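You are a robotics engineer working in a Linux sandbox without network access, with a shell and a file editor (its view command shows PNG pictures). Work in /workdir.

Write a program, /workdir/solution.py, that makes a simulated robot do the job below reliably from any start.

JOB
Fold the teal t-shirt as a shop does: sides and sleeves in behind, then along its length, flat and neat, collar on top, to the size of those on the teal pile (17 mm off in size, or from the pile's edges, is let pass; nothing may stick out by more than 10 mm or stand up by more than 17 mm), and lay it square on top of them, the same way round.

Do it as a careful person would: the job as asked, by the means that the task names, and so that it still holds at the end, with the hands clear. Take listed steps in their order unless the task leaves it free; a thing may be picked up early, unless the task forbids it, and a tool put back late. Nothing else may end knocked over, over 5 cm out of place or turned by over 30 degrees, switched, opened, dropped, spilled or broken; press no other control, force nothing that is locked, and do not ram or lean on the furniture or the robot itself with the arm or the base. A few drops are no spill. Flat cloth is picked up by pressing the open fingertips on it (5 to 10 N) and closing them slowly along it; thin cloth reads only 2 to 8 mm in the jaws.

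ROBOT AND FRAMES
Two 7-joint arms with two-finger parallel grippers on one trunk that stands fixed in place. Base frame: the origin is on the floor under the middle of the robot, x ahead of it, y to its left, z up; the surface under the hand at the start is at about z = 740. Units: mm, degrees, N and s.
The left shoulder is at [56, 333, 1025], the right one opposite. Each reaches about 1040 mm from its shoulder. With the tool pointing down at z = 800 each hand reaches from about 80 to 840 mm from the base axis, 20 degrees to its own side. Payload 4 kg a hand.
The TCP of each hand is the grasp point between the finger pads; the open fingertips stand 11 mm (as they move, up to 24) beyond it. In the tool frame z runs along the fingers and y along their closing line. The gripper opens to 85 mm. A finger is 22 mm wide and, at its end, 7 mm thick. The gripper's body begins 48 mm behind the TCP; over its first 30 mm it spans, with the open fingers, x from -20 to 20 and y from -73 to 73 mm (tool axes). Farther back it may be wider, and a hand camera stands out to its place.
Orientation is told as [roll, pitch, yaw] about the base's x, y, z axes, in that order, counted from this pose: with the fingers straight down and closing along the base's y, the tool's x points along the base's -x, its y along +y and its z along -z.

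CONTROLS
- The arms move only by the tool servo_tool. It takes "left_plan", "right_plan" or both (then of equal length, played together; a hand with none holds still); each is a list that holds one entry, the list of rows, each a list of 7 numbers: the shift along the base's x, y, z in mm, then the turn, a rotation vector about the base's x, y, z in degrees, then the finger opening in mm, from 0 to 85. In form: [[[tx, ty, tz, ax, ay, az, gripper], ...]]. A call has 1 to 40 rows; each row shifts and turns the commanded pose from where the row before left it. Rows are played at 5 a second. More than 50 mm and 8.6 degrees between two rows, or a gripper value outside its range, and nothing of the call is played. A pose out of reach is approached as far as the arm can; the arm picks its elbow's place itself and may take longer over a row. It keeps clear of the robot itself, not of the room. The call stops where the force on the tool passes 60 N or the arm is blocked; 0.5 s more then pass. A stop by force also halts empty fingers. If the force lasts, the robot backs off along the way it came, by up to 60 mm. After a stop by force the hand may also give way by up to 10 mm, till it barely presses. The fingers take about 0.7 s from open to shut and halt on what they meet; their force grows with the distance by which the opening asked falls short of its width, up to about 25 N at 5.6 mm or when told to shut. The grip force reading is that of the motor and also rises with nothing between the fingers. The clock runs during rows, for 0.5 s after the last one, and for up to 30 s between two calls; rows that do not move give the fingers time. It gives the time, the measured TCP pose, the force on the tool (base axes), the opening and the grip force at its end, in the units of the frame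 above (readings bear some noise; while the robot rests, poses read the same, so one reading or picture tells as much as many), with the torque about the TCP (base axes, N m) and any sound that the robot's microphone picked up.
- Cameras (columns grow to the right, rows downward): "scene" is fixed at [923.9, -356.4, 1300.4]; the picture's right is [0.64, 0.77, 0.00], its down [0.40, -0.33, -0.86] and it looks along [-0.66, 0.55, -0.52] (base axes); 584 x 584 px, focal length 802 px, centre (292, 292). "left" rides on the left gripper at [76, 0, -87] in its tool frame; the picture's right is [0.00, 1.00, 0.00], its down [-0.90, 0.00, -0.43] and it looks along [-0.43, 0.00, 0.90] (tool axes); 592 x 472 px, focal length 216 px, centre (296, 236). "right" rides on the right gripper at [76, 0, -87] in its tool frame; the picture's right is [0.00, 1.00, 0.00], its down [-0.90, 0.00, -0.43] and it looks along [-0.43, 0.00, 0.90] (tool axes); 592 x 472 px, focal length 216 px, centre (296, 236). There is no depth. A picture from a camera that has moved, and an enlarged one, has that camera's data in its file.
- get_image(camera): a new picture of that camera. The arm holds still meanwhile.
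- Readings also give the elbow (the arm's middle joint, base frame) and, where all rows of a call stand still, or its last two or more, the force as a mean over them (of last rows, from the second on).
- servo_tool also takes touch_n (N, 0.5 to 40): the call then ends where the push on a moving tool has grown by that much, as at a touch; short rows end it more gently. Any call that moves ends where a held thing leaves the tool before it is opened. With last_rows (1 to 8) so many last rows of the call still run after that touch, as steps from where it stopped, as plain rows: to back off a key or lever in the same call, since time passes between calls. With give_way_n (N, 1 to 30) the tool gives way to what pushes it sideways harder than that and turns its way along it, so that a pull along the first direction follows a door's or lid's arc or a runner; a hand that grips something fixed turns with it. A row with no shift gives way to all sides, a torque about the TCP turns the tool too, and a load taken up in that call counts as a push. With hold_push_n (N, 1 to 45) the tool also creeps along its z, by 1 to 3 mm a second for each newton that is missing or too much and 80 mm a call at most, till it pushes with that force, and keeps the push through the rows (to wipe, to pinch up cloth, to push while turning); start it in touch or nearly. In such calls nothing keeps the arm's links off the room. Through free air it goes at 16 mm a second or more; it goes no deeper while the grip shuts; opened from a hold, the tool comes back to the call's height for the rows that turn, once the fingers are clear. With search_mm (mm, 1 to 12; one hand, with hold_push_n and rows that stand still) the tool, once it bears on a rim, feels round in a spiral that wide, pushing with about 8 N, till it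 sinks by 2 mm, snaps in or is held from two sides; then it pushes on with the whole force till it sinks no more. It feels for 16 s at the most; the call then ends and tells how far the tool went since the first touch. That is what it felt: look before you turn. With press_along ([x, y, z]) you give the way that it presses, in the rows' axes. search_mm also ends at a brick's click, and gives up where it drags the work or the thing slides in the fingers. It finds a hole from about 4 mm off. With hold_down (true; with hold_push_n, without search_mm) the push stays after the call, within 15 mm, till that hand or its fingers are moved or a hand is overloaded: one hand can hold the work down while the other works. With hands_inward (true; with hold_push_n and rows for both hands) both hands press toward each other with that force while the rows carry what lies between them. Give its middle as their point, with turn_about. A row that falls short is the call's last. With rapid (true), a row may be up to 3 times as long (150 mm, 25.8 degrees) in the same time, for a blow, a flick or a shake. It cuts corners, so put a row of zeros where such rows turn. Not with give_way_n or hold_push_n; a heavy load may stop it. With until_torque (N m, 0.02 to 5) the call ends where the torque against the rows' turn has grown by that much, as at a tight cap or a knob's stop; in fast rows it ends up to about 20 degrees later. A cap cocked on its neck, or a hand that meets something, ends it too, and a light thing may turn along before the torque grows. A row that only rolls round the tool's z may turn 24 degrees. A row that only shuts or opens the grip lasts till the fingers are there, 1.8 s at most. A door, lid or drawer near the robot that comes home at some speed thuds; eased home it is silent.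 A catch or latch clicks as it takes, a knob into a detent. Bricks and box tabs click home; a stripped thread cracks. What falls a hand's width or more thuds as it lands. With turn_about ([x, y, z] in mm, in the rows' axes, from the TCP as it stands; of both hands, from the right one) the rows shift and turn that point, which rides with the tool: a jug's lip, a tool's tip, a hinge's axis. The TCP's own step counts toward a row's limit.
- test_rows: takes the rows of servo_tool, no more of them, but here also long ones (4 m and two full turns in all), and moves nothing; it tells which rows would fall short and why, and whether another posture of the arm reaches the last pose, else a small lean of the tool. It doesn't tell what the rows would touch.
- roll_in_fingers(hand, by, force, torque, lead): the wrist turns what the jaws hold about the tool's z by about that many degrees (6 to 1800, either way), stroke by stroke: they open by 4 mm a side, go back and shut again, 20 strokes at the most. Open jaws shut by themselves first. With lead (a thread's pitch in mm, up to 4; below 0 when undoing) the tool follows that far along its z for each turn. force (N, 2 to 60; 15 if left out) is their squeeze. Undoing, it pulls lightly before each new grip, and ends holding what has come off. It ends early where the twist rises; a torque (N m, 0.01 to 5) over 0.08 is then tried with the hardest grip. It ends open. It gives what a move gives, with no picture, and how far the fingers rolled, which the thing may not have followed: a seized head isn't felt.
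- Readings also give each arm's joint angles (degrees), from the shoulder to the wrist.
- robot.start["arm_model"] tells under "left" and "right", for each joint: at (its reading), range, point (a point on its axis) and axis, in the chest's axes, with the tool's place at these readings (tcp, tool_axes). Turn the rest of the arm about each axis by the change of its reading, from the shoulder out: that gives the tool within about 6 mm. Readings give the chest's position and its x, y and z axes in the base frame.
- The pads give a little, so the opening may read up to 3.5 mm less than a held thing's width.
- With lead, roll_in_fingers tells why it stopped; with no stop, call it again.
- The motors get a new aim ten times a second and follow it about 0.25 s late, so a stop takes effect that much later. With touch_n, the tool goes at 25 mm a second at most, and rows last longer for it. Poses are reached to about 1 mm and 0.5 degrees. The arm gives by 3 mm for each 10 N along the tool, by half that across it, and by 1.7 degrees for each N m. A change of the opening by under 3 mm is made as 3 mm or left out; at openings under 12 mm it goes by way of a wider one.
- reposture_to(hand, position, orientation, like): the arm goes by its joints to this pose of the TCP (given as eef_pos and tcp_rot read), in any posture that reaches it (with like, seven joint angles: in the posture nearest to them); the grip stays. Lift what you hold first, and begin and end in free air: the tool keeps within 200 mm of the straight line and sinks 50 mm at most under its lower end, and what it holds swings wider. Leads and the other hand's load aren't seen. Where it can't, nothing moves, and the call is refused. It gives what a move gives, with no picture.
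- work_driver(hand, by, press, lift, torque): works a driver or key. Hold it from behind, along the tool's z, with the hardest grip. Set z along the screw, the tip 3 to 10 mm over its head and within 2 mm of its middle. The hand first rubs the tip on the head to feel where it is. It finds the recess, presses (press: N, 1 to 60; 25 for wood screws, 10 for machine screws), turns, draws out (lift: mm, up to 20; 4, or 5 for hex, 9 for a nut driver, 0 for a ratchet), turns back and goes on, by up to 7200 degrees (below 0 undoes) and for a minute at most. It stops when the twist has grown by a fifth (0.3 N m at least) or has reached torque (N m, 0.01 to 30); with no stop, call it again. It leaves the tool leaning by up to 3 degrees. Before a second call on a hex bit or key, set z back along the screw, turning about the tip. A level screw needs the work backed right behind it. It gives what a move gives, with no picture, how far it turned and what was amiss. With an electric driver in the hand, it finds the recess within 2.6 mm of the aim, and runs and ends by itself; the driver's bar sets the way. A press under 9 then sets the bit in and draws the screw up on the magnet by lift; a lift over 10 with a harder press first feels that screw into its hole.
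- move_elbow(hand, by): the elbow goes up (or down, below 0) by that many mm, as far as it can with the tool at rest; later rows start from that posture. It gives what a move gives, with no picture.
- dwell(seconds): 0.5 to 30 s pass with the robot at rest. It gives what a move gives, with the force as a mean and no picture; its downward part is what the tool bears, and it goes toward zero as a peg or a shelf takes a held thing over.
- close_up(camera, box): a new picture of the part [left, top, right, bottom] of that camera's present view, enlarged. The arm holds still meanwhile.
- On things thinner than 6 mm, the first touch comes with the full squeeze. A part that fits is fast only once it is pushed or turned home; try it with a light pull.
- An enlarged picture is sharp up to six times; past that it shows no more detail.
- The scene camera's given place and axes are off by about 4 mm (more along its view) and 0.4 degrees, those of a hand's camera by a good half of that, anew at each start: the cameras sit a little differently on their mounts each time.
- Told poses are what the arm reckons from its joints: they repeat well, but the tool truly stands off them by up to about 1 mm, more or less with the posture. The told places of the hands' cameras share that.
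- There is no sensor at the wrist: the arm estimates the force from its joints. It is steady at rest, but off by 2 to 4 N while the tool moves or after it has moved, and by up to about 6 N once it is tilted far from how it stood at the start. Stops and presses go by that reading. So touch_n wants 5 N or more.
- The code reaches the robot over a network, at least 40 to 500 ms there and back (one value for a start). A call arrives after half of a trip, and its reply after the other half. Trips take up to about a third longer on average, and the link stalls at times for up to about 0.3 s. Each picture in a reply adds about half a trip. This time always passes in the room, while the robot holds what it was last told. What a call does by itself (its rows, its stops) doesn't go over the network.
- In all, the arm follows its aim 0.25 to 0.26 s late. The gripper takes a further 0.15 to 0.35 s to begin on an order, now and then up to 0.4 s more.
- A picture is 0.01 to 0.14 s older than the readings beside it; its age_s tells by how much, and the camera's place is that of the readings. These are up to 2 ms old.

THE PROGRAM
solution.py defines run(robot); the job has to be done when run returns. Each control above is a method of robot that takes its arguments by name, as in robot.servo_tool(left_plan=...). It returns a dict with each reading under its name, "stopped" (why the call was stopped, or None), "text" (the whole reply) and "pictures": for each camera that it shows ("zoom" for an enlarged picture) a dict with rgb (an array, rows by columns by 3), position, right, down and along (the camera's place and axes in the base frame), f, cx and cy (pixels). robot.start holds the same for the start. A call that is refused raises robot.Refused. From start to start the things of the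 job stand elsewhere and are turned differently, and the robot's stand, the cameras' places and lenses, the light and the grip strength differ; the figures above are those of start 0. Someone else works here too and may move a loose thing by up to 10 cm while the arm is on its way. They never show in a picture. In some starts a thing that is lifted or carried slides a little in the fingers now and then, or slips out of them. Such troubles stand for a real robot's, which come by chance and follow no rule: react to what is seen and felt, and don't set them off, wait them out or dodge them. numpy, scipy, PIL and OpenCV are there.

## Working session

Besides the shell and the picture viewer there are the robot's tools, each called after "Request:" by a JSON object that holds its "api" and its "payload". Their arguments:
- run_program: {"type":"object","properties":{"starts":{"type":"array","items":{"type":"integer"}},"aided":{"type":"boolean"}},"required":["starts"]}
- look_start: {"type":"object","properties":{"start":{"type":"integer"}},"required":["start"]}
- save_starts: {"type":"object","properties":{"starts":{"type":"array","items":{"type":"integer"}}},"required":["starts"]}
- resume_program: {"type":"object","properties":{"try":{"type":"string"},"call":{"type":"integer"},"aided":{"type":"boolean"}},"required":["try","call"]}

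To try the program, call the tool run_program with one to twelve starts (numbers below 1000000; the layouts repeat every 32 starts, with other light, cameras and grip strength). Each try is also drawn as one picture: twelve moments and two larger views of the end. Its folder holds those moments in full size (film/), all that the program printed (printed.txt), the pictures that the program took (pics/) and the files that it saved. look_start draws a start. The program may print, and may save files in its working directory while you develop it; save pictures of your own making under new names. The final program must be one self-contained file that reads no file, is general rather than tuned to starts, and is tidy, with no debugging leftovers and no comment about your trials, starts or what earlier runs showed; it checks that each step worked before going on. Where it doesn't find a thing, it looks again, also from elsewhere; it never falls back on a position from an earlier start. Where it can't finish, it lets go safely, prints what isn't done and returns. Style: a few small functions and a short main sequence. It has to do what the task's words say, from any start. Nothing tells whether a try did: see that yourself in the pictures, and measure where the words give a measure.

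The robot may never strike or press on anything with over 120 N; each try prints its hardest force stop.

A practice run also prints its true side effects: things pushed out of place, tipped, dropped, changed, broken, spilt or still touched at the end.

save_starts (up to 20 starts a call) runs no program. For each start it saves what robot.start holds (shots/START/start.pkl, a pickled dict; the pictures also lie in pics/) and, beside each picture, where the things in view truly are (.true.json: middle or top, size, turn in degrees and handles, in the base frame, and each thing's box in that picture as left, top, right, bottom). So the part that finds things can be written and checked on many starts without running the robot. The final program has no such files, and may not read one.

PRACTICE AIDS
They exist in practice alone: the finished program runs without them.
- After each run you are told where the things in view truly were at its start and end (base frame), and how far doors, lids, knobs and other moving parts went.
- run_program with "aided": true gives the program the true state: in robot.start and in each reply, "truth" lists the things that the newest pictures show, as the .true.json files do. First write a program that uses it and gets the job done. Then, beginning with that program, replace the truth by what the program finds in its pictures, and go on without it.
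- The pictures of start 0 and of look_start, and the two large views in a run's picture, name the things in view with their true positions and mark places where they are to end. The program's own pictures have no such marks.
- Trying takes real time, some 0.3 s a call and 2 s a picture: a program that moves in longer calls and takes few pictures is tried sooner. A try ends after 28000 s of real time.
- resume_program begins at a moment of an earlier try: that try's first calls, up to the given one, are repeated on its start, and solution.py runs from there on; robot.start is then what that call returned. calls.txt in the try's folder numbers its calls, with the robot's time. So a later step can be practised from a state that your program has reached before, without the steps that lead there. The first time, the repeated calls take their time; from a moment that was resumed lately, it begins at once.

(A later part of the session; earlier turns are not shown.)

Request:
{"api": "run_program", "payload": {"starts": [2,4,9,12,15,19,22,28], "aided": true}}

```text
start 2: the program ran to its end; ended at 170 s after 65 calls; force stops 0; side effects: none; picture: runs/013_start2/film.png
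truly, at the start (base frame, mm): teal t-shirt middle [536.0, 100.0, 764.0], its own corners (two of the hem, then the upper outer ends) [[535.0, 131.0, 741.0], [519.0, 111.0, 741.0], [550.0, 48.0, 741.0], [460.0, 131.0, 747.0]], the middle of its top edge [596.0, 89.0, 750.0], 23% lying open; folded teal t-shirt middle [489.0, -298.0, 792.0], turned -80.0 degrees; folded teal t-shirt middle [495.0, -287.0, 771.0], turned -79.0 degrees; folded teal t-shirt middle [491.0, -294.0, 750.0], turned -81.0 degrees
truly, at the end (base frame, mm): teal t-shirt middle [492.0, -311.0, 811.0], its own corners (two of the hem, then the upper outer ends) [[535.0, -195.0, 782.0], [562.0, -387.0, 764.0], [590.0, -318.0, 805.0], [543.0, -236.0, 807.0]], the middle of its top edge [596.0, -313.0, 807.0], 35% lying open; folded teal t-shirt middle [489.0, -298.0, 792.0], turned -80.0 degrees; folded teal t-shirt middle [495.0, -287.0, 771.0], turned -79.0 degrees; folded teal t-shirt middle [491.0, -294.0, 750.0], turned -81.0 degrees

start 4: the program ran to its end; ended at 156 s after 61 calls; force stops 0; side effects: none; picture: runs/013_start4/film.png
truly, at the start (base frame, mm): teal t-shirt middle [407.0, 77.0, 764.0], its own corners (two of the hem, then the upper outer ends) [[395.0, 106.0, 741.0], [386.0, 82.0, 741.0], [436.0, 32.0, 741.0], [324.0, 82.0, 747.0]], the middle of its top edge [467.0, 86.0, 750.0], 24% lying open; folded teal t-shirt middle [464.0, -221.0, 792.0], turned -67.0 degrees; folded teal t-shirt middle [467.0, -219.0, 771.0], turned -65.0 degrees; folded teal t-shirt middle [465.0, -224.0, 750.0], turned -68.0 degrees
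truly, at the end (base frame, mm): teal t-shirt middle [464.0, -232.0, 812.0], its own corners (two of the hem, then the upper outer ends) [[488.0, -96.0, 771.0], [549.0, -284.0, 763.0], [567.0, -202.0, 806.0], [492.0, -214.0, 818.0]], the middle of its top edge [549.0, -184.0, 809.0], 32% lying open; folded teal t-shirt middle [464.0, -221.0, 792.0], turned -67.0 degrees; folded teal t-shirt middle [467.0, -219.0, 771.0], turned -65.0 degrees; folded teal t-shirt middle [465.0, -224.0, 750.0], turned -68.0 degrees

start 9: the program ran to its end; ended at 164 s after 65 calls; force stops 0; side effects: none; picture: runs/013_start9/film.png
truly, at the start (base frame, mm): teal t-shirt middle [480.0, 50.0, 764.0], its own corners (two of the hem, then the upper outer ends) [[476.0, 80.0, 741.0], [462.0, 59.0, 741.0], [499.0, -1.0, 741.0], [401.0, 73.0, 747.0]], the middle of its top edge [541.0, 44.0, 750.0], 23% lying open; folded teal t-shirt middle [544.0, -399.0, 792.0], turned -85.0 degrees; folded teal t-shirt middle [551.0, -389.0, 771.0], turned -83.0 degrees; folded teal t-shirt middle [547.0, -398.0, 750.0], turned -86.0 degrees
truly, at the end (base frame, mm): teal t-shirt middle [597.0, -377.0, 813.0], its own corners (two of the hem, then the upper outer ends) [[645.0, -299.0, 755.0], [639.0, -488.0, 769.0], [650.0, -419.0, 809.0], [643.0, -324.0, 808.0]], the middle of its top edge [682.0, -350.0, 748.0], 31% lying open; folded teal t-shirt middle [544.0, -399.0, 792.0], turned -85.0 degrees; folded teal t-shirt middle [551.0, -389.0, 771.0], turned -83.0 degrees; folded teal t-shirt middle [547.0, -398.0, 750.0], turned -86.0 degrees

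start 12: the program ran to its end; ended at 176 s after 61 calls; force stops 0; side effects: none; picture: runs/013_start12/film.png
truly, at the start (base frame, mm): teal t-shirt middle [501.0, -271.0, 764.0], its own corners (two of the hem, then the upper outer ends) [[498.0, -241.0, 741.0], [483.0, -261.0, 741.0], [517.0, -323.0, 741.0], [423.0, -244.0, 747.0]], the middle of its top edge [561.0, -280.0, 750.0], 24% lying open; folded teal t-shirt middle [561.0, -654.0, 792.0], turned -59.0 degrees; folded teal t-shirt middle [562.0, -651.0, 771.0], turned -58.0 degrees; folded teal t-shirt middle [561.0, -660.0, 750.0], turned -61.0 degrees
truly, at the end (base frame, mm): teal t-shirt middle [605.0, -637.0, 809.0], its own corners (two of the hem, then the upper outer ends) [[568.0, -536.0, 788.0], [657.0, -700.0, 773.0], [691.0, -675.0, 752.0], [627.0, -588.0, 808.0]], the middle of its top edge [660.0, -570.0, 758.0], 31% lying open; folded teal t-shirt middle [561.0, -654.0, 792.0], turned -59.0 degrees; folded teal t-shirt middle [562.0, -651.0, 771.0], turned -58.0 degrees; folded teal t-shirt middle [561.0, -660.0, 750.0], turned -61.0 degrees

start 15: the program ran to its end; ended at 181 s after 61 calls; force stops 0; side effects: none; picture: runs/013_start15/film.png
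truly, at the start (base frame, mm): teal t-shirt middle [556.0, 79.0, 764.0], its own corners (two of the hem, then the upper outer ends) [[561.0, 109.0, 741.0], [541.0, 93.0, 741.0], [557.0, 24.0, 741.0], [488.0, 126.0, 747.0]], the middle of its top edge [611.0, 54.0, 750.0], 23% lying open; folded teal t-shirt middle [575.0, -151.0, 792.0], turned -104.0 degrees; folded teal t-shirt middle [581.0, -153.0, 771.0], turned -103.0 degrees; folded teal t-shirt middle [574.0, -156.0, 750.0], turned -106.0 degrees
truly, at the end (base frame, mm): teal t-shirt middle [582.0, -156.0, 807.0], its own corners (two of the hem, then the upper outer ends) [[667.0, -71.0, 790.0], [604.0, -259.0, 753.0], [659.0, -225.0, 809.0], [662.0, -108.0, 807.0]], the middle of its top edge [688.0, -177.0, 801.0], 37% lying open; folded teal t-shirt middle [575.0, -151.0, 792.0], turned -104.0 degrees; folded teal t-shirt middle [581.0, -153.0, 771.0], turned -103.0 degrees; folded teal t-shirt middle [574.0, -156.0, 750.0], turned -106.0 degrees

start 19: the program ran to its end; ended at 168 s after 61 calls; force stops 0; side effects: none; picture: runs/013_start19/film.png
truly, at the start (base frame, mm): teal t-shirt middle [655.0, 86.0, 764.0], its own corners (two of the hem, then the upper outer ends) [[660.0, 116.0, 741.0], [640.0, 100.0, 741.0], [656.0, 31.0, 741.0], [588.0, 133.0, 747.0]], the middle of its top edge [710.0, 61.0, 750.0], 23% lying open; folded teal t-shirt middle [683.0, -206.0, 792.0], turned -77.0 degrees; folded teal t-shirt middle [689.0, -196.0, 771.0], turned -76.0 degrees; folded teal t-shirt middle [685.0, -203.0, 750.0], turned -79.0 degrees
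truly, at the end (base frame, mm): teal t-shirt middle [691.0, -204.0, 810.0], its own corners (two of the hem, then the upper outer ends) [[731.0, -97.0, 788.0], [751.0, -300.0, 767.0], [802.0, -240.0, 803.0], [743.0, -139.0, 808.0]], the middle of its top edge [787.0, -152.0, 806.0], 36% lying open; folded teal t-shirt middle [683.0, -206.0, 792.0], turned -77.0 degrees; folded teal t-shirt middle [689.0, -196.0, 771.0], turned -76.0 degrees; folded teal t-shirt middle [685.0, -203.0, 750.0], turned -79.0 degrees

start 22: the program ran to its end; ended at 172 s after 61 calls; force stops 0; side effects: none; picture: runs/013_start22/film.png
truly, at the start (base frame, mm): teal t-shirt middle [482.0, -40.0, 764.0], its own corners (two of the hem, then the upper outer ends) [[470.0, -11.0, 741.0], [461.0, -35.0, 741.0], [511.0, -85.0, 741.0], [399.0, -35.0, 747.0]], the middle of its top edge [542.0, -32.0, 750.0], 23% lying open; folded teal t-shirt middle [618.0, -333.0, 792.0], turned -94.0 degrees; folded teal t-shirt middle [624.0, -331.0, 771.0], turned -93.0 degrees; folded teal t-shirt middle [618.0, -338.0, 750.0], turned -96.0 degrees
truly, at the end (base frame, mm): teal t-shirt middle [616.0, -345.0, 813.0], its own corners (two of the hem, then the upper outer ends) [[678.0, -285.0, 813.0], [698.0, -444.0, 791.0], [704.0, -362.0, 808.0], [680.0, -261.0, 810.0]], the middle of its top edge [718.0, -369.0, 807.0], 32% lying open; folded teal t-shirt middle [618.0, -333.0, 792.0], turned -94.0 degrees; folded teal t-shirt middle [624.0, -331.0, 771.0], turned -93.0 degrees; folded teal t-shirt middle [618.0, -338.0, 750.0], turned -96.0 degrees

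start 28: the program ran to its end; ended at 180 s after 61 calls; force stops 0; side effects: none; picture: runs/013_start28/film.png
truly, at the start (base frame, mm): teal t-shirt middle [559.0, 70.0, 764.0], its own corners (two of the hem, then the upper outer ends) [[546.0, 97.0, 741.0], [539.0, 73.0, 741.0], [592.0, 26.0, 741.0], [477.0, 69.0, 747.0]], the middle of its top edge [618.0, 82.0, 750.0], 23% lying open; folded teal t-shirt middle [609.0, -181.0, 792.0], turned -123.0 degrees; folded teal t-shirt middle [614.0, -176.0, 771.0], turned -122.0 degrees; folded teal t-shirt middle [606.0, -179.0, 750.0], turned -125.0 degrees
truly, at the end (base frame, mm): teal t-shirt middle [605.0, -199.0, 815.0], its own corners (two of the hem, then the upper outer ends) [[727.0, -154.0, 804.0], [565.0, -280.0, 778.0], [668.0, -296.0, 801.0], [709.0, -176.0, 807.0]], the middle of its top edge [678.0, -284.0, 806.0], 33% lying open; folded teal t-shirt middle [609.0, -181.0, 792.0], turned -123.0 degrees; folded teal t-shirt middle [614.0, -176.0, 771.0], turned -122.0 degrees; folded teal t-shirt middle [606.0, -179.0, 750.0], turned -125.0 degrees
```

```bash
cd /workdir; python3 dev/w.py 013 240 1:; for s in 2 4 9 12 15 19 22 28; do echo "== $s"; grep -E '^(len|END)|SHOT.*end|STOP [^s]|reach|clear' runs/013_start$s/log.txt | cut -c1-200; done
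```

```text
== 2
len 411.3 widths 94/92 91/88 91/83 96/79 99/73 99/99
  SHOT 65 end [[535, -195, 782], [562, -387, 764], [590, -318, 805], [543, -236, 807], [596, -313, 807]] 837.0 0.3
END -115.1 112.1 -136.9 119.7
== 4
len 429.5 widths 91/93 91/89 89/82 94/76 94/88 92/100
  SHOT 61 end [[488, -96, 771], [549, -284, 763], [567, -202, 806], [492, -214, 818], [549, -184, 809]] 839.0 0.3
END -114.9 108.1 -123.4 116.8
== 9
len 433.0 widths 95/91 88/91 82/91 75/91 69/93 87/95
  SHOT 65 end [[645, -299, 755], [639, -488, 769], [650, -419, 809], [643, -324, 808], [682, -350, 748]] 873.0 0.3
END -105.3 143.8 -119.9 121.5
== 12
len 406.0 widths 95/94 94/94 92/94 95/95 91/91 124/121
57[167|1215] L 491,-599,125,-58,t85 F0,1,-0 g3.2/36 e-71 R 568,-750,115,121,t37 F1,-2,-0 g2.6/6 e-714  left hand out of reach, approached as far as the arm can: row 13 (row 13: joint 4 at its end (1 i
  SHOT 61 end [[568, -536, 788], [657, -700, 773], [691, -675, 752], [627, -588, 808], [660, -570, 758]] 851.0 0.3
END -103.3 124.9 -132.4 111.5
== 15
len 428.8 widths 94/92 90/92 90/95 94/97 93/100 105/112
  SHOT 61 end [[667, -71, 790], [604, -259, 753], [659, -225, 809], [662, -108, 807], [688, -177, 801]] 836.0 0.4
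END -111.3 122.6 -123.5 125.4
== 19
len 432.5 widths 94/90 87/90 85/91 82/93 84/92 95/105
  SHOT 61 end [[731, -97, 788], [751, -300, 767], [802, -240, 803], [743, -139, 808], [787, -152, 806]] 836.0 0.4
END -108.0 124.6 -122.2 125.4
== 22
len 447.1 widths 93/93 93/93 87/96 85/96 83/92 82/91
  SHOT 61 end [[678, -285, 813], [698, -444, 791], [704, -362, 808], [680, -261, 810], [718, -369, 807]] 841.0 0.3
END -117.6 106.6 -129.2 110.3
== 28
len 415.0 widths 90/95 92/90 88/87 86/84 89/81 100/101
  SHOT 61 end [[727, -154, 804], [565, -280, 778], [668, -296, 801], [709, -176, 807], [678, -284, 806]] 842.0 0.3
END -111.8 123.1 -129.1 113.9
```

View /tmp/o.jpg

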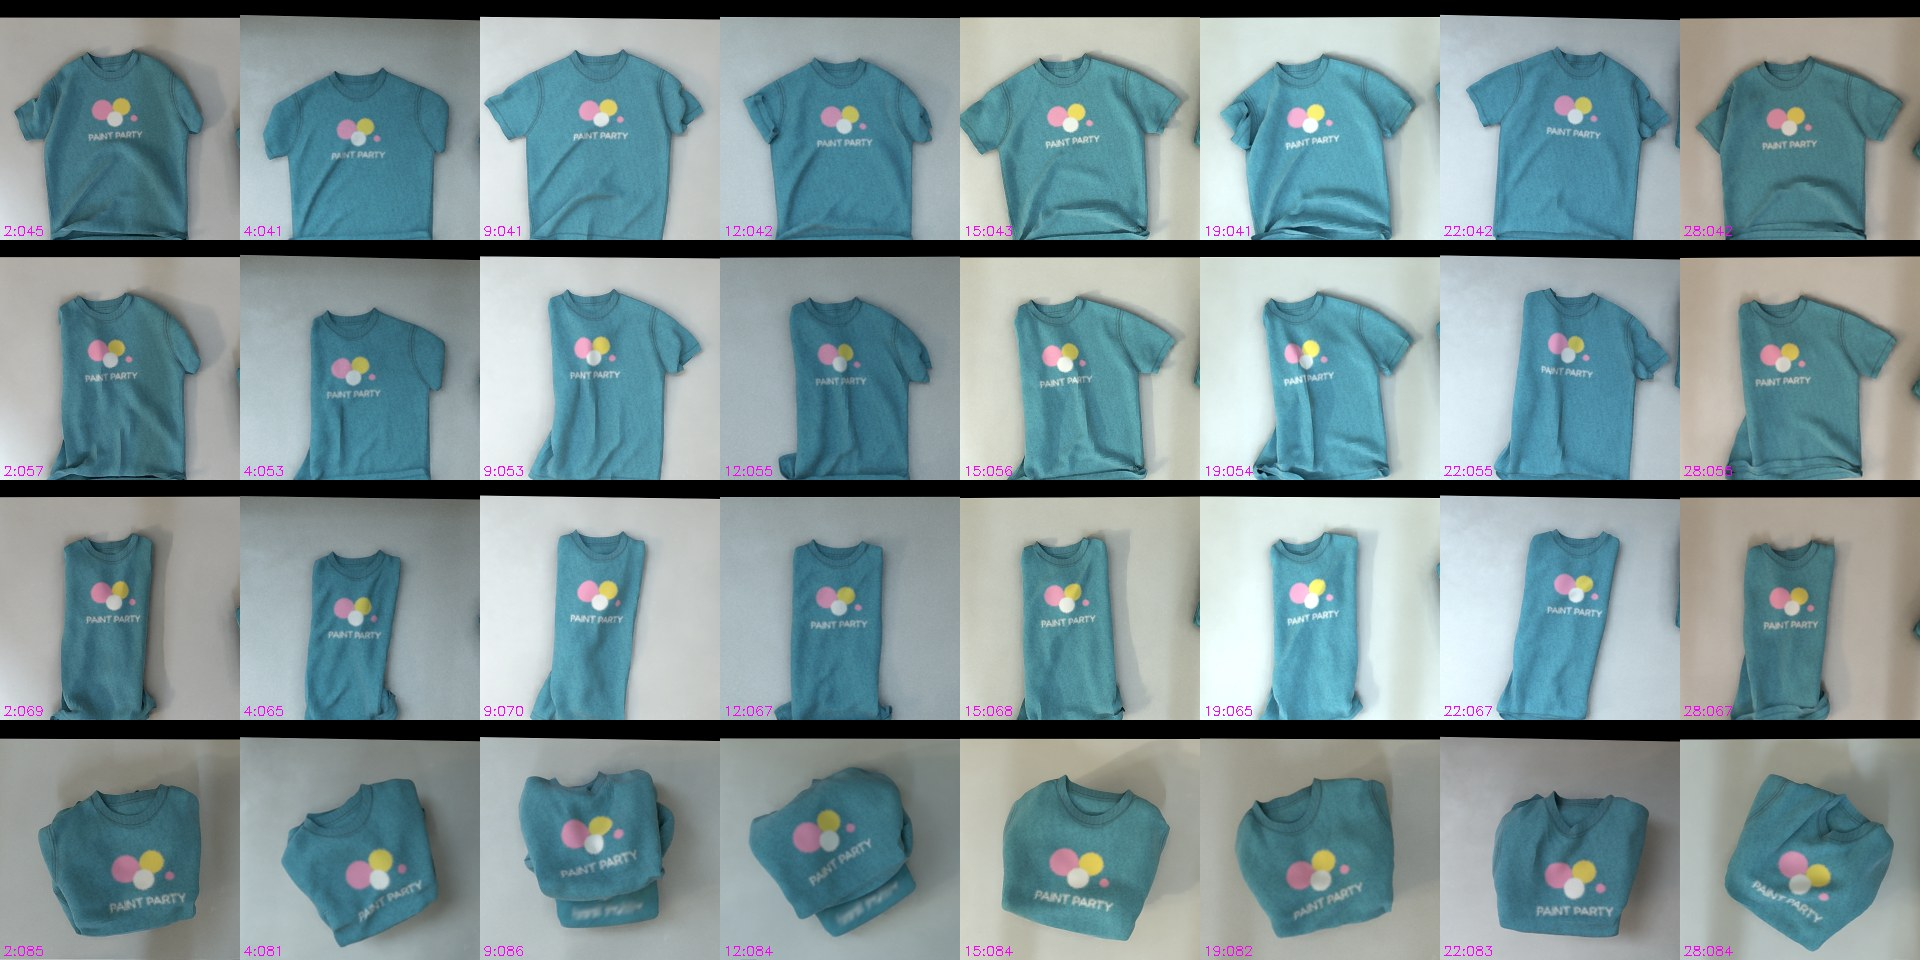

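```bash
cd /workdir; cat dev/core.py
```

```text
"""Fold the teal t-shirt as a shop does and lay it square on the pile.

Places on the table are complex numbers x + iy (base frame, mm); heights count from the table top.
"""
from collections import namedtuple

import cv2
import numpy as np
from scipy.spatial import cKDTree
from scipy.spatial.transform import Rotation as Rot

HANDS = ("left", "right")
SHOULDER = {"left": 58 + 333j, "right": 58 - 333j}
SHOULDER_Z, UPPER_ARM, FOREARM, HAND = 1025, 421, 314, 309
TABLE_Z, PILE_HEIGHT = 740, 62
OPEN, JAWS = 85, 30

# Half outline of a shirt on the pile: along it toward the collar + i * across.
COLLAR = [-16, -12 + 28j, 49j, -12 + 62j, -27 + 95j, -36 + 113j]
FOLDED = [97, 100 + 28j, 108 + 49j, 96 + 61j, 87 + 86j, 70 + 90j, -60 + 85j, -104 + 81j, -109 + 50j, -110]


class Trouble(Exception):
    """A step did not work."""


class Frame(namedtuple("Frame", "origin axis")):
    """A place and a unit direction on the table."""

    def __call__(self, local):
        return self.origin + self.axis * local

    def local(self, place):
        return (place - self.origin) / self.axis


def unit(degrees):
    return np.exp(1j * np.radians(degrees))


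def heading(vector):
    return np.degrees(np.angle(vector))


def wrap(degrees):
    return (degrees + 180) % 360 - 180


def xy(places):
    return np.stack([np.real(places), np.imag(places)], -1)


# ---------------------------------------------------------------- arms
# A pose: x, y and height of the fingertips, heading of the camera's side, lean (x, y), opening.

def tool_turn(side, lean):
    return Rot.from_rotvec([lean.imag, -lean.real, 0], degrees=True) * Rot.from_euler("z", side + 180, degrees=True)


def tcp(pose):
    """The TCP's position and turn at a pose."""
    turn = tool_turn(pose[3], complex(*pose[4:6]))
    x, y, z = turn.apply(np.diag([-1, 1, -1]))
    length = np.interp(pose[6], [20, 40, 60, 85], [24.2, 22.5, 18.7, 10.7])
    drop = -z[2] * length + 11 * abs(x[2]) + (pose[6] / 2 + 7) * abs(y[2])
    tip = z * length - x * 11 * np.clip(4 * x[2], -1, 1)
    return np.array([pose[0] - tip[0], pose[1] - tip[1], TABLE_Z + pose[2] + drop]), turn


def strain(hand, pose):
    """How far a pose lies outside the arm's easy range; 0 within it."""
    position, turn = tcp(pose)
    fingers = turn.apply([0, 0, -1])
    wrist = position - HAND * fingers - [*xy(SHOULDER[hand]), SHOULDER_Z]
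    d = np.linalg.norm(wrist)
    if not 290 < d < 700:
        return max(d - 700, 290 - d) + 1
    along = (UPPER_ARM ** 2 - FOREARM ** 2 + d * d) / (2 * d)
    up = np.array([0, 0, 1]) - wrist * wrist[2] / d ** 2
    elbow = wrist * along / d + up / np.linalg.norm(up) * np.sqrt(UPPER_ARM ** 2 - along ** 2)
    return max(0, np.degrees(np.arccos((wrist - elbow) @ fingers / FOREARM)) - 106)


def pose(hand, place, height, opening, side=None, tilt=0, roll=None):
    """The reachable pose nearest to the wished tilt. With no roll given, both fingertips stay level."""
    out = heading(place - SHOULDER[hand])
    side = out if side is None else side
    wish = (tilt + 1j * (roll or 0)) * unit(side)
    leans = wish + np.array(sorted(range(-48, 90, 3), key=abs)) * unit(side if roll is None else out)
    return min((np.array([*xy(place), height, side, *xy(lean), opening]) for lean in leans if abs(lean) < 88),
               key=lambda p: strain(hand, p))


def rows_between(start, goal, count):
    steps = [tcp(start + (goal - start) * i / count) for i in range(count + 1)]
    return np.array([[*(b[0] - a[0]), *(b[1] * a[1].inv()).as_rotvec(degrees=True), goal[6]]
                     for a, b in zip(steps, steps[1:])])


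class Arms:
    """The robot with its newest readings."""

    def __init__(self, robot):
        self.robot, self.state = robot, dict(robot.start)
        self.opening = {h: OPEN if self.state[h + "_finger_gap"] > 60 else JAWS if self.state[h + "_finger_gap"] > 20 else 0 for h in HANDS}

    def call(self, tool, **arguments):
        reply = getattr(self.robot, tool)(**arguments)
        self.state.update(reply)
        return reply

    def play(self, rows, **options):
        self.opening.update({h: r[-1][6] for h, r in rows.items()})
        return self.call("servo_tool", **{h + "_plan": [np.array(r, float).tolist()] for h, r in rows.items()}, **options)

    def here(self, hand):
        """The hand's present pose; its heading counts on past half a turn, as the wrist does."""
        position = np.array(self.state[hand + "_eef_pos"])
        turn = Rot.from_euler("xyz", self.state[hand + "_tcp_rot"], degrees=True)
        fingers = turn.apply([0, 0, -1])
        lean = unit(heading(complex(*fingers[:2]))) * np.degrees(np.arccos(np.clip(-fingers[2], -1, 1)))
        side = heading(complex(*(tool_turn(-180, lean).inv() * turn).apply([-1, 0, 0])[:2]))
        wrist = self.state[hand + "_joint angles"][6] * (-1 if hand == "left" else 1)
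        about = heading(complex(*position[:2]) - SHOULDER[hand]) + wrist
        result = np.array([0, 0, 0, about + wrap(side - about), *xy(lean), self.opening[hand]])
        result[:3] = position - tcp(result)[0]
        return result

    def place(self, hand):
        return complex(*self.here(hand)[:2])

    def move(self, ways, step=45, **options):
        """Take the hands together through their lists of poses; tell why they were stopped, if so."""
        start, rows = {h: self.here(h) for h in ways}, {h: [] for h in ways}
        for goals in zip(*ways.values()):
            goal = dict(zip(ways, goals))
            for count in range(1, 200):
                part = {h: rows_between(start[h], goal[h], count) for h in ways}
                every = np.vstack(list(part.values()))
                if np.linalg.norm(every[:, :3], axis=1).max() < step and np.linalg.norm(every[:, 3:6], axis=1).max() < 8.4:
                    break
            for h in ways:
                rows[h] += part[h].tolist()
            start = goal
        for i in range(0, len(rows[h]), 40):
            stopped = self.play({h: rows[h][i:i + 40] for h in ways}, **options)["stopped"]
            if stopped:
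                return stopped

    def rise(self, hands, by):
        self.move({h: [self.here(h) + [0, 0, by, 0, 0, 0, 0]] for h in hands})

    def picture(self, hand):
        return self.call("get_image", camera=hand)["pictures"][hand]


# ---------------------------------------------------------------- seeing

def pixels(picture, places, height):
    ray = np.concatenate([xy(places), np.full((*np.shape(places), 1), TABLE_Z + height)], -1) - picture["position"]
    depth = np.maximum(ray @ picture["along"], 1)
    return [(picture[c] - .5 + picture["f"] * (ray @ picture[axis]) / depth).astype(np.float32)
            for c, axis in (("cx", "right"), ("cy", "down"))]


def colours(picture, places, height):
    """The colours seen at a grid of places; black where the fingers or the picture's rim hide them."""
    rgb = cv2.GaussianBlur(picture["rgb"].astype(np.float32), (0, 0), .6)
    rgb[262:, :222] = rgb[262:, 370:] = rgb[370:] = 0
    return cv2.remap(rgb, *pixels(picture, places, height), cv2.INTER_LINEAR)


def grid(frame, half, pitch):
    steps = np.arange(-half, half + 1, pitch)
    return frame(steps[:, None] + 1j * steps)


def inks(rgb):
    """Masks of the teal cloth and of its pink and yellow print, with the table taken as grey."""
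    light = rgb.sum(-1)
    table = np.median(rgb[light >= np.percentile(light[light > 0], 55)], axis=0)
    r, g, b = np.moveaxis(rgb / table + .01, -1, 0)
    teal = (2 * r < .68 * (g + b)) & (g > .75 * b) & (g > .15)
    pink = (r > 1.25 * g) & (b > 1.08 * g) & (r > .4)
    yellow = (g > 1.45 * b) & (r > g) & (r > .5)
    return teal, pink | yellow


def contours(mask):
    mask = cv2.morphologyEx(mask.astype(np.uint8), cv2.MORPH_OPEN, np.ones((3, 3)))
    found = cv2.findContours(mask, cv2.RETR_EXTERNAL, cv2.CHAIN_APPROX_NONE)[0]
    return sorted((c for c in found if cv2.contourArea(c) > 2500), key=cv2.contourArea, reverse=True)


def along(points, pitch):
    """Evenly spaced points round a polygon."""
    ring = np.append(points, points[0])
    way = np.append(0, np.cumsum(abs(np.diff(ring))))
    return np.interp(np.arange(0, way[-1], pitch), way, ring)


def mirrored(half):
    return along(np.append(half, np.conj(half[-2:0:-1])), 6)


def fit(model, edge, headings=range(0, 360, 30)):
    """The frame in which a model outline lies best on an edge, and their mean distance."""
    tree, best = cKDTree(xy(edge)), (None, np.inf)
    for angle in headings:
        frame = Frame(edge.mean() - unit(angle) * model.mean(), unit(angle))
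        for reach in np.geomspace(80, 6, 45):
            distance, index = tree.query(xy(frame(model)))
            weights = (1 + (distance / reach) ** 2) ** -2
            ours, theirs = np.average(model, weights=weights), np.average(edge[index], weights=weights)
            axis = unit(heading(np.sum(weights * (edge[index] - theirs) * np.conj(model - ours))))
            frame = Frame(theirs - axis * ours, axis)
        best = min(best, (frame, np.minimum(distance, 20).mean()), key=lambda b: b[1])
    return best


def sharpest_corners(edge):
    """Grips just inside the two sharpest corners of an outline that lie well apart."""
    edge = along(edge, 2)
    ahead, behind = (np.roll(edge, k) - edge for k in (-16, 16))
    turn = heading(ahead / -behind)
    turn *= np.sign(turn.sum())
    first = turn.argmax()
    second = np.where(abs(edge - edge[first]) > 130, turn, -180).argmax()
    return [edge[i] + d * unit(heading(ahead[i] + behind[i])) for i, d in zip(sorted((first, second), key=lambda i: -edge[i].imag), V["inset"])]


def strongest_border(pictures, origin, headings, half, distances):
    """The straight border, bright to dark as seen from the origin, as a frame that points across it."""
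    best = (-1, None)
    for angle in headings:
        places = origin + unit(angle) * (distances[:, None] + 1j * np.linspace(-half, half, 41))
        drops = []
        for picture in pictures:
            light = colours(picture, places, 0).mean(-1)
            seen = np.roll(light, -3, 0)[3:] > 0
            drops.append(np.clip(np.log((light[:-3] + 5) / (light[3:] + 5)), -.5, .5) * seen)
        score = np.max(drops, 0).mean(1)
        best = max(best, (score.max(), Frame(origin + unit(angle) * distances[score.argmax() + 2], unit(angle))), key=lambda b: b[0])
    return best[1]


def look_pose(hand, place, height, side=0):
    return pose(hand, place - 60 * unit(side), height - 110, OPEN, side, 9)


def rest_pose(hand):
    return pose(hand, 400 + 1j * SHOULDER[hand].imag, 380, OPEN, 0, 9)


def look(arms, hand, place, height, side=0):
    other = HANDS[hand == "left"]
    arms.move({hand: [look_pose(hand, place, height, side)], other: [rest_pose(other)]})
    return arms.picture(hand)


def cloth(picture, centre, height, pile=None):
    """The outline of the teal thing nearest to a place, the pile left out, and whether its print shows."""
    places = grid(Frame(centre, 1), 390, 1.5)
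    teal, ink = inks(colours(picture, places, height))
    if pile:
        hidden = np.zeros(picture["rgb"].shape[:2], np.uint8)
        rim = np.vstack([np.stack(pixels(picture, pile(mirrored(FOLDED) * 1.13), z), -1) for z in (0, PILE_HEIGHT)])
        cv2.fillConvexPoly(hidden, cv2.convexHull(rim.round().astype(np.int32)), 1)
        teal &= cv2.remap(hidden, *pixels(picture, places, height), cv2.INTER_NEAREST) == 0
    found = contours(teal)
    if not found:
        raise Trouble("no teal cloth in view")
    nearest = max(found, key=lambda c: cv2.pointPolygonTest(c, (len(places) / 2,) * 2, True))
    inside = cv2.fillConvexPoly(np.zeros(teal.shape, np.uint8), cv2.convexHull(nearest), 1) > 0
    ink &= inside
    mask = cv2.morphologyEx((teal & inside | ink).astype(np.uint8), cv2.MORPH_CLOSE, cv2.getStructuringElement(cv2.MORPH_ELLIPSE, (11, 11)))
    columns, rows = contours(mask)[0][:, 0].T
    return places[rows, columns], ink.sum() > 200


def find_pile(arms, place, side):
    edge, _ = cloth(look(arms, "right", place, 430, side), place, PILE_HEIGHT - 9)
    return fit(mirrored(FOLDED), edge[abs(edge - place) < 200])


def survey(arms):
    """Find the table's front and left edges, the pile and the loose shirt."""
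    for hand in HANDS:
        goal = pose(hand, 380 + .75j * SHOULDER[hand].imag, 440, OPEN, 0, 6)
        position, turn = tcp(goal)
        arms.call("reposture_to", hand=hand, position=position.tolist(),
                  orientation=turn.as_euler("xyz", degrees=True).tolist(), like=[15, 5, 0, 95, 0, 75, -15])
    pictures = [arms.picture(h) for h in HANDS]
    places = grid(Frame(500, 1), 900, 5)
    things = []
    for picture in pictures[::-1]:
        teal = inks(colours(picture, places, 40))[0].astype(np.uint8)
        mask = cv2.morphologyEx(cv2.medianBlur(teal, 3), cv2.MORPH_CLOSE, np.ones((11, 11)))
        depth = 5 * cv2.distanceTransform(mask, cv2.DIST_L2, 5)
        while True:
            for place in things:
                depth[abs(places - place) < 170] = 0
            if depth.max() < 35:
                break
            things.append(places.flat[depth.argmax()])
    if len(things) < 2:
        raise Trouble("the shirt and the pile are not both in view")
    things = sorted(things[:2], key=np.imag)
    front = strongest_border(pictures, things[1], np.arange(120, 241.), 350, np.arange(120, 480, 3.))
    table = Frame(front.origin, -front.axis)
    left = strongest_border(pictures, table(120), [heading(table.axis) + 90], 90, np.arange(200, 900, 3.))
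    return table, left, things


# ---------------------------------------------------------------- handling cloth

def sides(places):
    """Camera headings and tilts with which the hands reach their places and stay clear of each other."""
    result = {}
    for hand, other in zip(HANDS, HANDS[::-1]):
        side, across = heading(places[hand] - SHOULDER[hand]), places[other] - places[hand]
        if abs(across) < 210:
            result[hand] = (heading(across) + np.clip(wrap(side - heading(across)), -45, 45), 24)
        else:
            result[hand] = (side, 12)
    return result


def holds(arms, hand):
    return arms.state[hand + "_finger_gap"] > .6


def pinch(arms, places, how, height=22):
    """Press the open fingertips on the cloth and shut them along it; an empty hand tries again."""
    if len(places) > 1 and abs(places["left"] - places["right"]) < 125:
        raise Trouble("the grips are too close together")
    press = dict(hold_push_n=7, press_along=[0, 0, -1])
    arms.move({h: [pose(h, p, z, JAWS, *how[h]) for z in (height + 100, height)] for h, p in places.items()})
    empty = list(places)
    for opening in (JAWS, JAWS + 10, JAWS + 20):
        arms.play({h: [[0, 0, -4, 0, 0, 0, opening]] * 3 + [[.02, 0, 0, 0, 0, 0, opening]] * 7 for h in empty}, **press)
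        arms.play({h: [[.02, 0, 0, 0, 0, 0, 0]] * 5 for h in empty}, **press)
        arms.rise(empty, 12)
        peek(arms, empty)
        empty = [h for h in places if not holds(arms, h)]
        if not empty:
            return
        arms.move({h: [pose(h, places[h], height, opening + 10, *how[h])] * 4 for h in empty})
    raise Trouble("the fingers did not catch the cloth")


def let_go(arms, hands):
    """Open the jaws where they are, draw them back off the cloth and lift them."""
    ways = {}
    for hand in hands:
        here = arms.here(hand)
        here[6] = JAWS
        back = -tcp(here)[1].apply([0, 0, -25])
        ways[hand] = [here] * 4 + [here + [*back, 0, 0, 0, 0], here + [*back[:2], 110, 0, 0, 0, 0]]
    arms.move(ways)


def together(*steps):
    return {h: [step[h] for step in steps] for h in steps[0]}


def lay_out(arms, work, grips, end):
    """Lift the shirt by two places, stretch it between them and draw it down flat toward the robot."""
    places = dict(zip(HANDS, sorted(grips, key=lambda p: -work.local(p).imag)))
    how = sides(places)
    pinch(arms, places, {h: (s, max(t, 18)) for h, (s, t) in how.items()}, 26)

    def both(s, z, half, tilt=24):
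        return {h: pose(h, work(s + 1j * half * k), z, 0, None, tilt) for h, k in zip(HANDS, (1, -1))}

    half = max(abs(grips[0] - grips[1]) / 2 - 10, 100)
    arms.move(together({h: pose(h, p, 330, 0, *how[h]) for h, p in places.items()}, both(260, 450, half)))
    arms.move(together(both(260, 450, 240)), step=5.1, touch_n=5)
    half = abs(arms.place("left") - arms.place("right")) / 2 - V.get("slack", 8)
    drop = 480 - end
    arms.move(together(both(480, drop - 10, half), both(400, drop - 105, half), both(end + 45, 22, half), both(end, 5, half)))
    let_go(arms, HANDS)


def fold_under(arms, shoulder, hem, outward):
    """Lift the shirt along a line from shoulder to hem, and lay it so that the side hanging from it goes behind."""
    far = min(HANDS, key=lambda h: abs(shoulder - SHOULDER[h]))
    near = HANDS[far == "left"]
    axis = unit(heading(shoulder - hem))
    places = {far: shoulder, near: hem}
    how = {far: (heading(axis), 18), near: (heading(axis) + (90 if near == "right" else -90), 27)}
    pinch(arms, places, how)

    def both(t, z, lean=0):
        poses = {}
        for hand, pull in ((far, V["pull"] * axis), (near, 0)):
            side, tilt = how[hand]
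            wish = tilt - (lean * outward / unit(side) if hand == far else 0)
            poses[hand] = pose(hand, places[hand] + pull + t * outward, z, 0, side, wish.real, wish.imag if hand == far else None)
        return poses

    arms.move(together(both(-40, 70), both(-135, 165), both(-135, 165), both(-120, 135), both(-25, 30, V["lean"]), both(V["over"], 10, V["lean"])), step=32)
    let_go(arms, HANDS)


def stack(arms, strip, half, pile):
    """Lift the strip at its fold line, so that both halves hang, and draw it down on the pile."""
    how = {h: (heading(strip.axis) - 90 * k, 24) for h, k in zip(HANDS, (1, -1))}
    pinch(arms, {h: strip(1j * half * k) for h, k in zip(HANDS, (1, -1))}, how, 28)

    def both(frame, s, z, lean=0):
        return {h: pose(h, frame(s + 1j * half * k), z, 0, heading(frame.axis) - 90 * k, 21, lean * k) for h, k in zip(HANDS, (1, -1))}

    top = PILE_HEIGHT
    arms.move(together(both(strip, 60, 90), both(strip, 150, 220), both(strip, 130, top + 260), both(pile, 135, top + 260)), step=35)
    arms.picture("scene")
    arms.move(together(both(pile, 135, top + 225), both(pile, 85, top + 170), both(pile, -60, top + 38, V["lean"]), both(pile, -102, top + 12, V["lean"])), step=25)
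    let_go(arms, HANDS)
```

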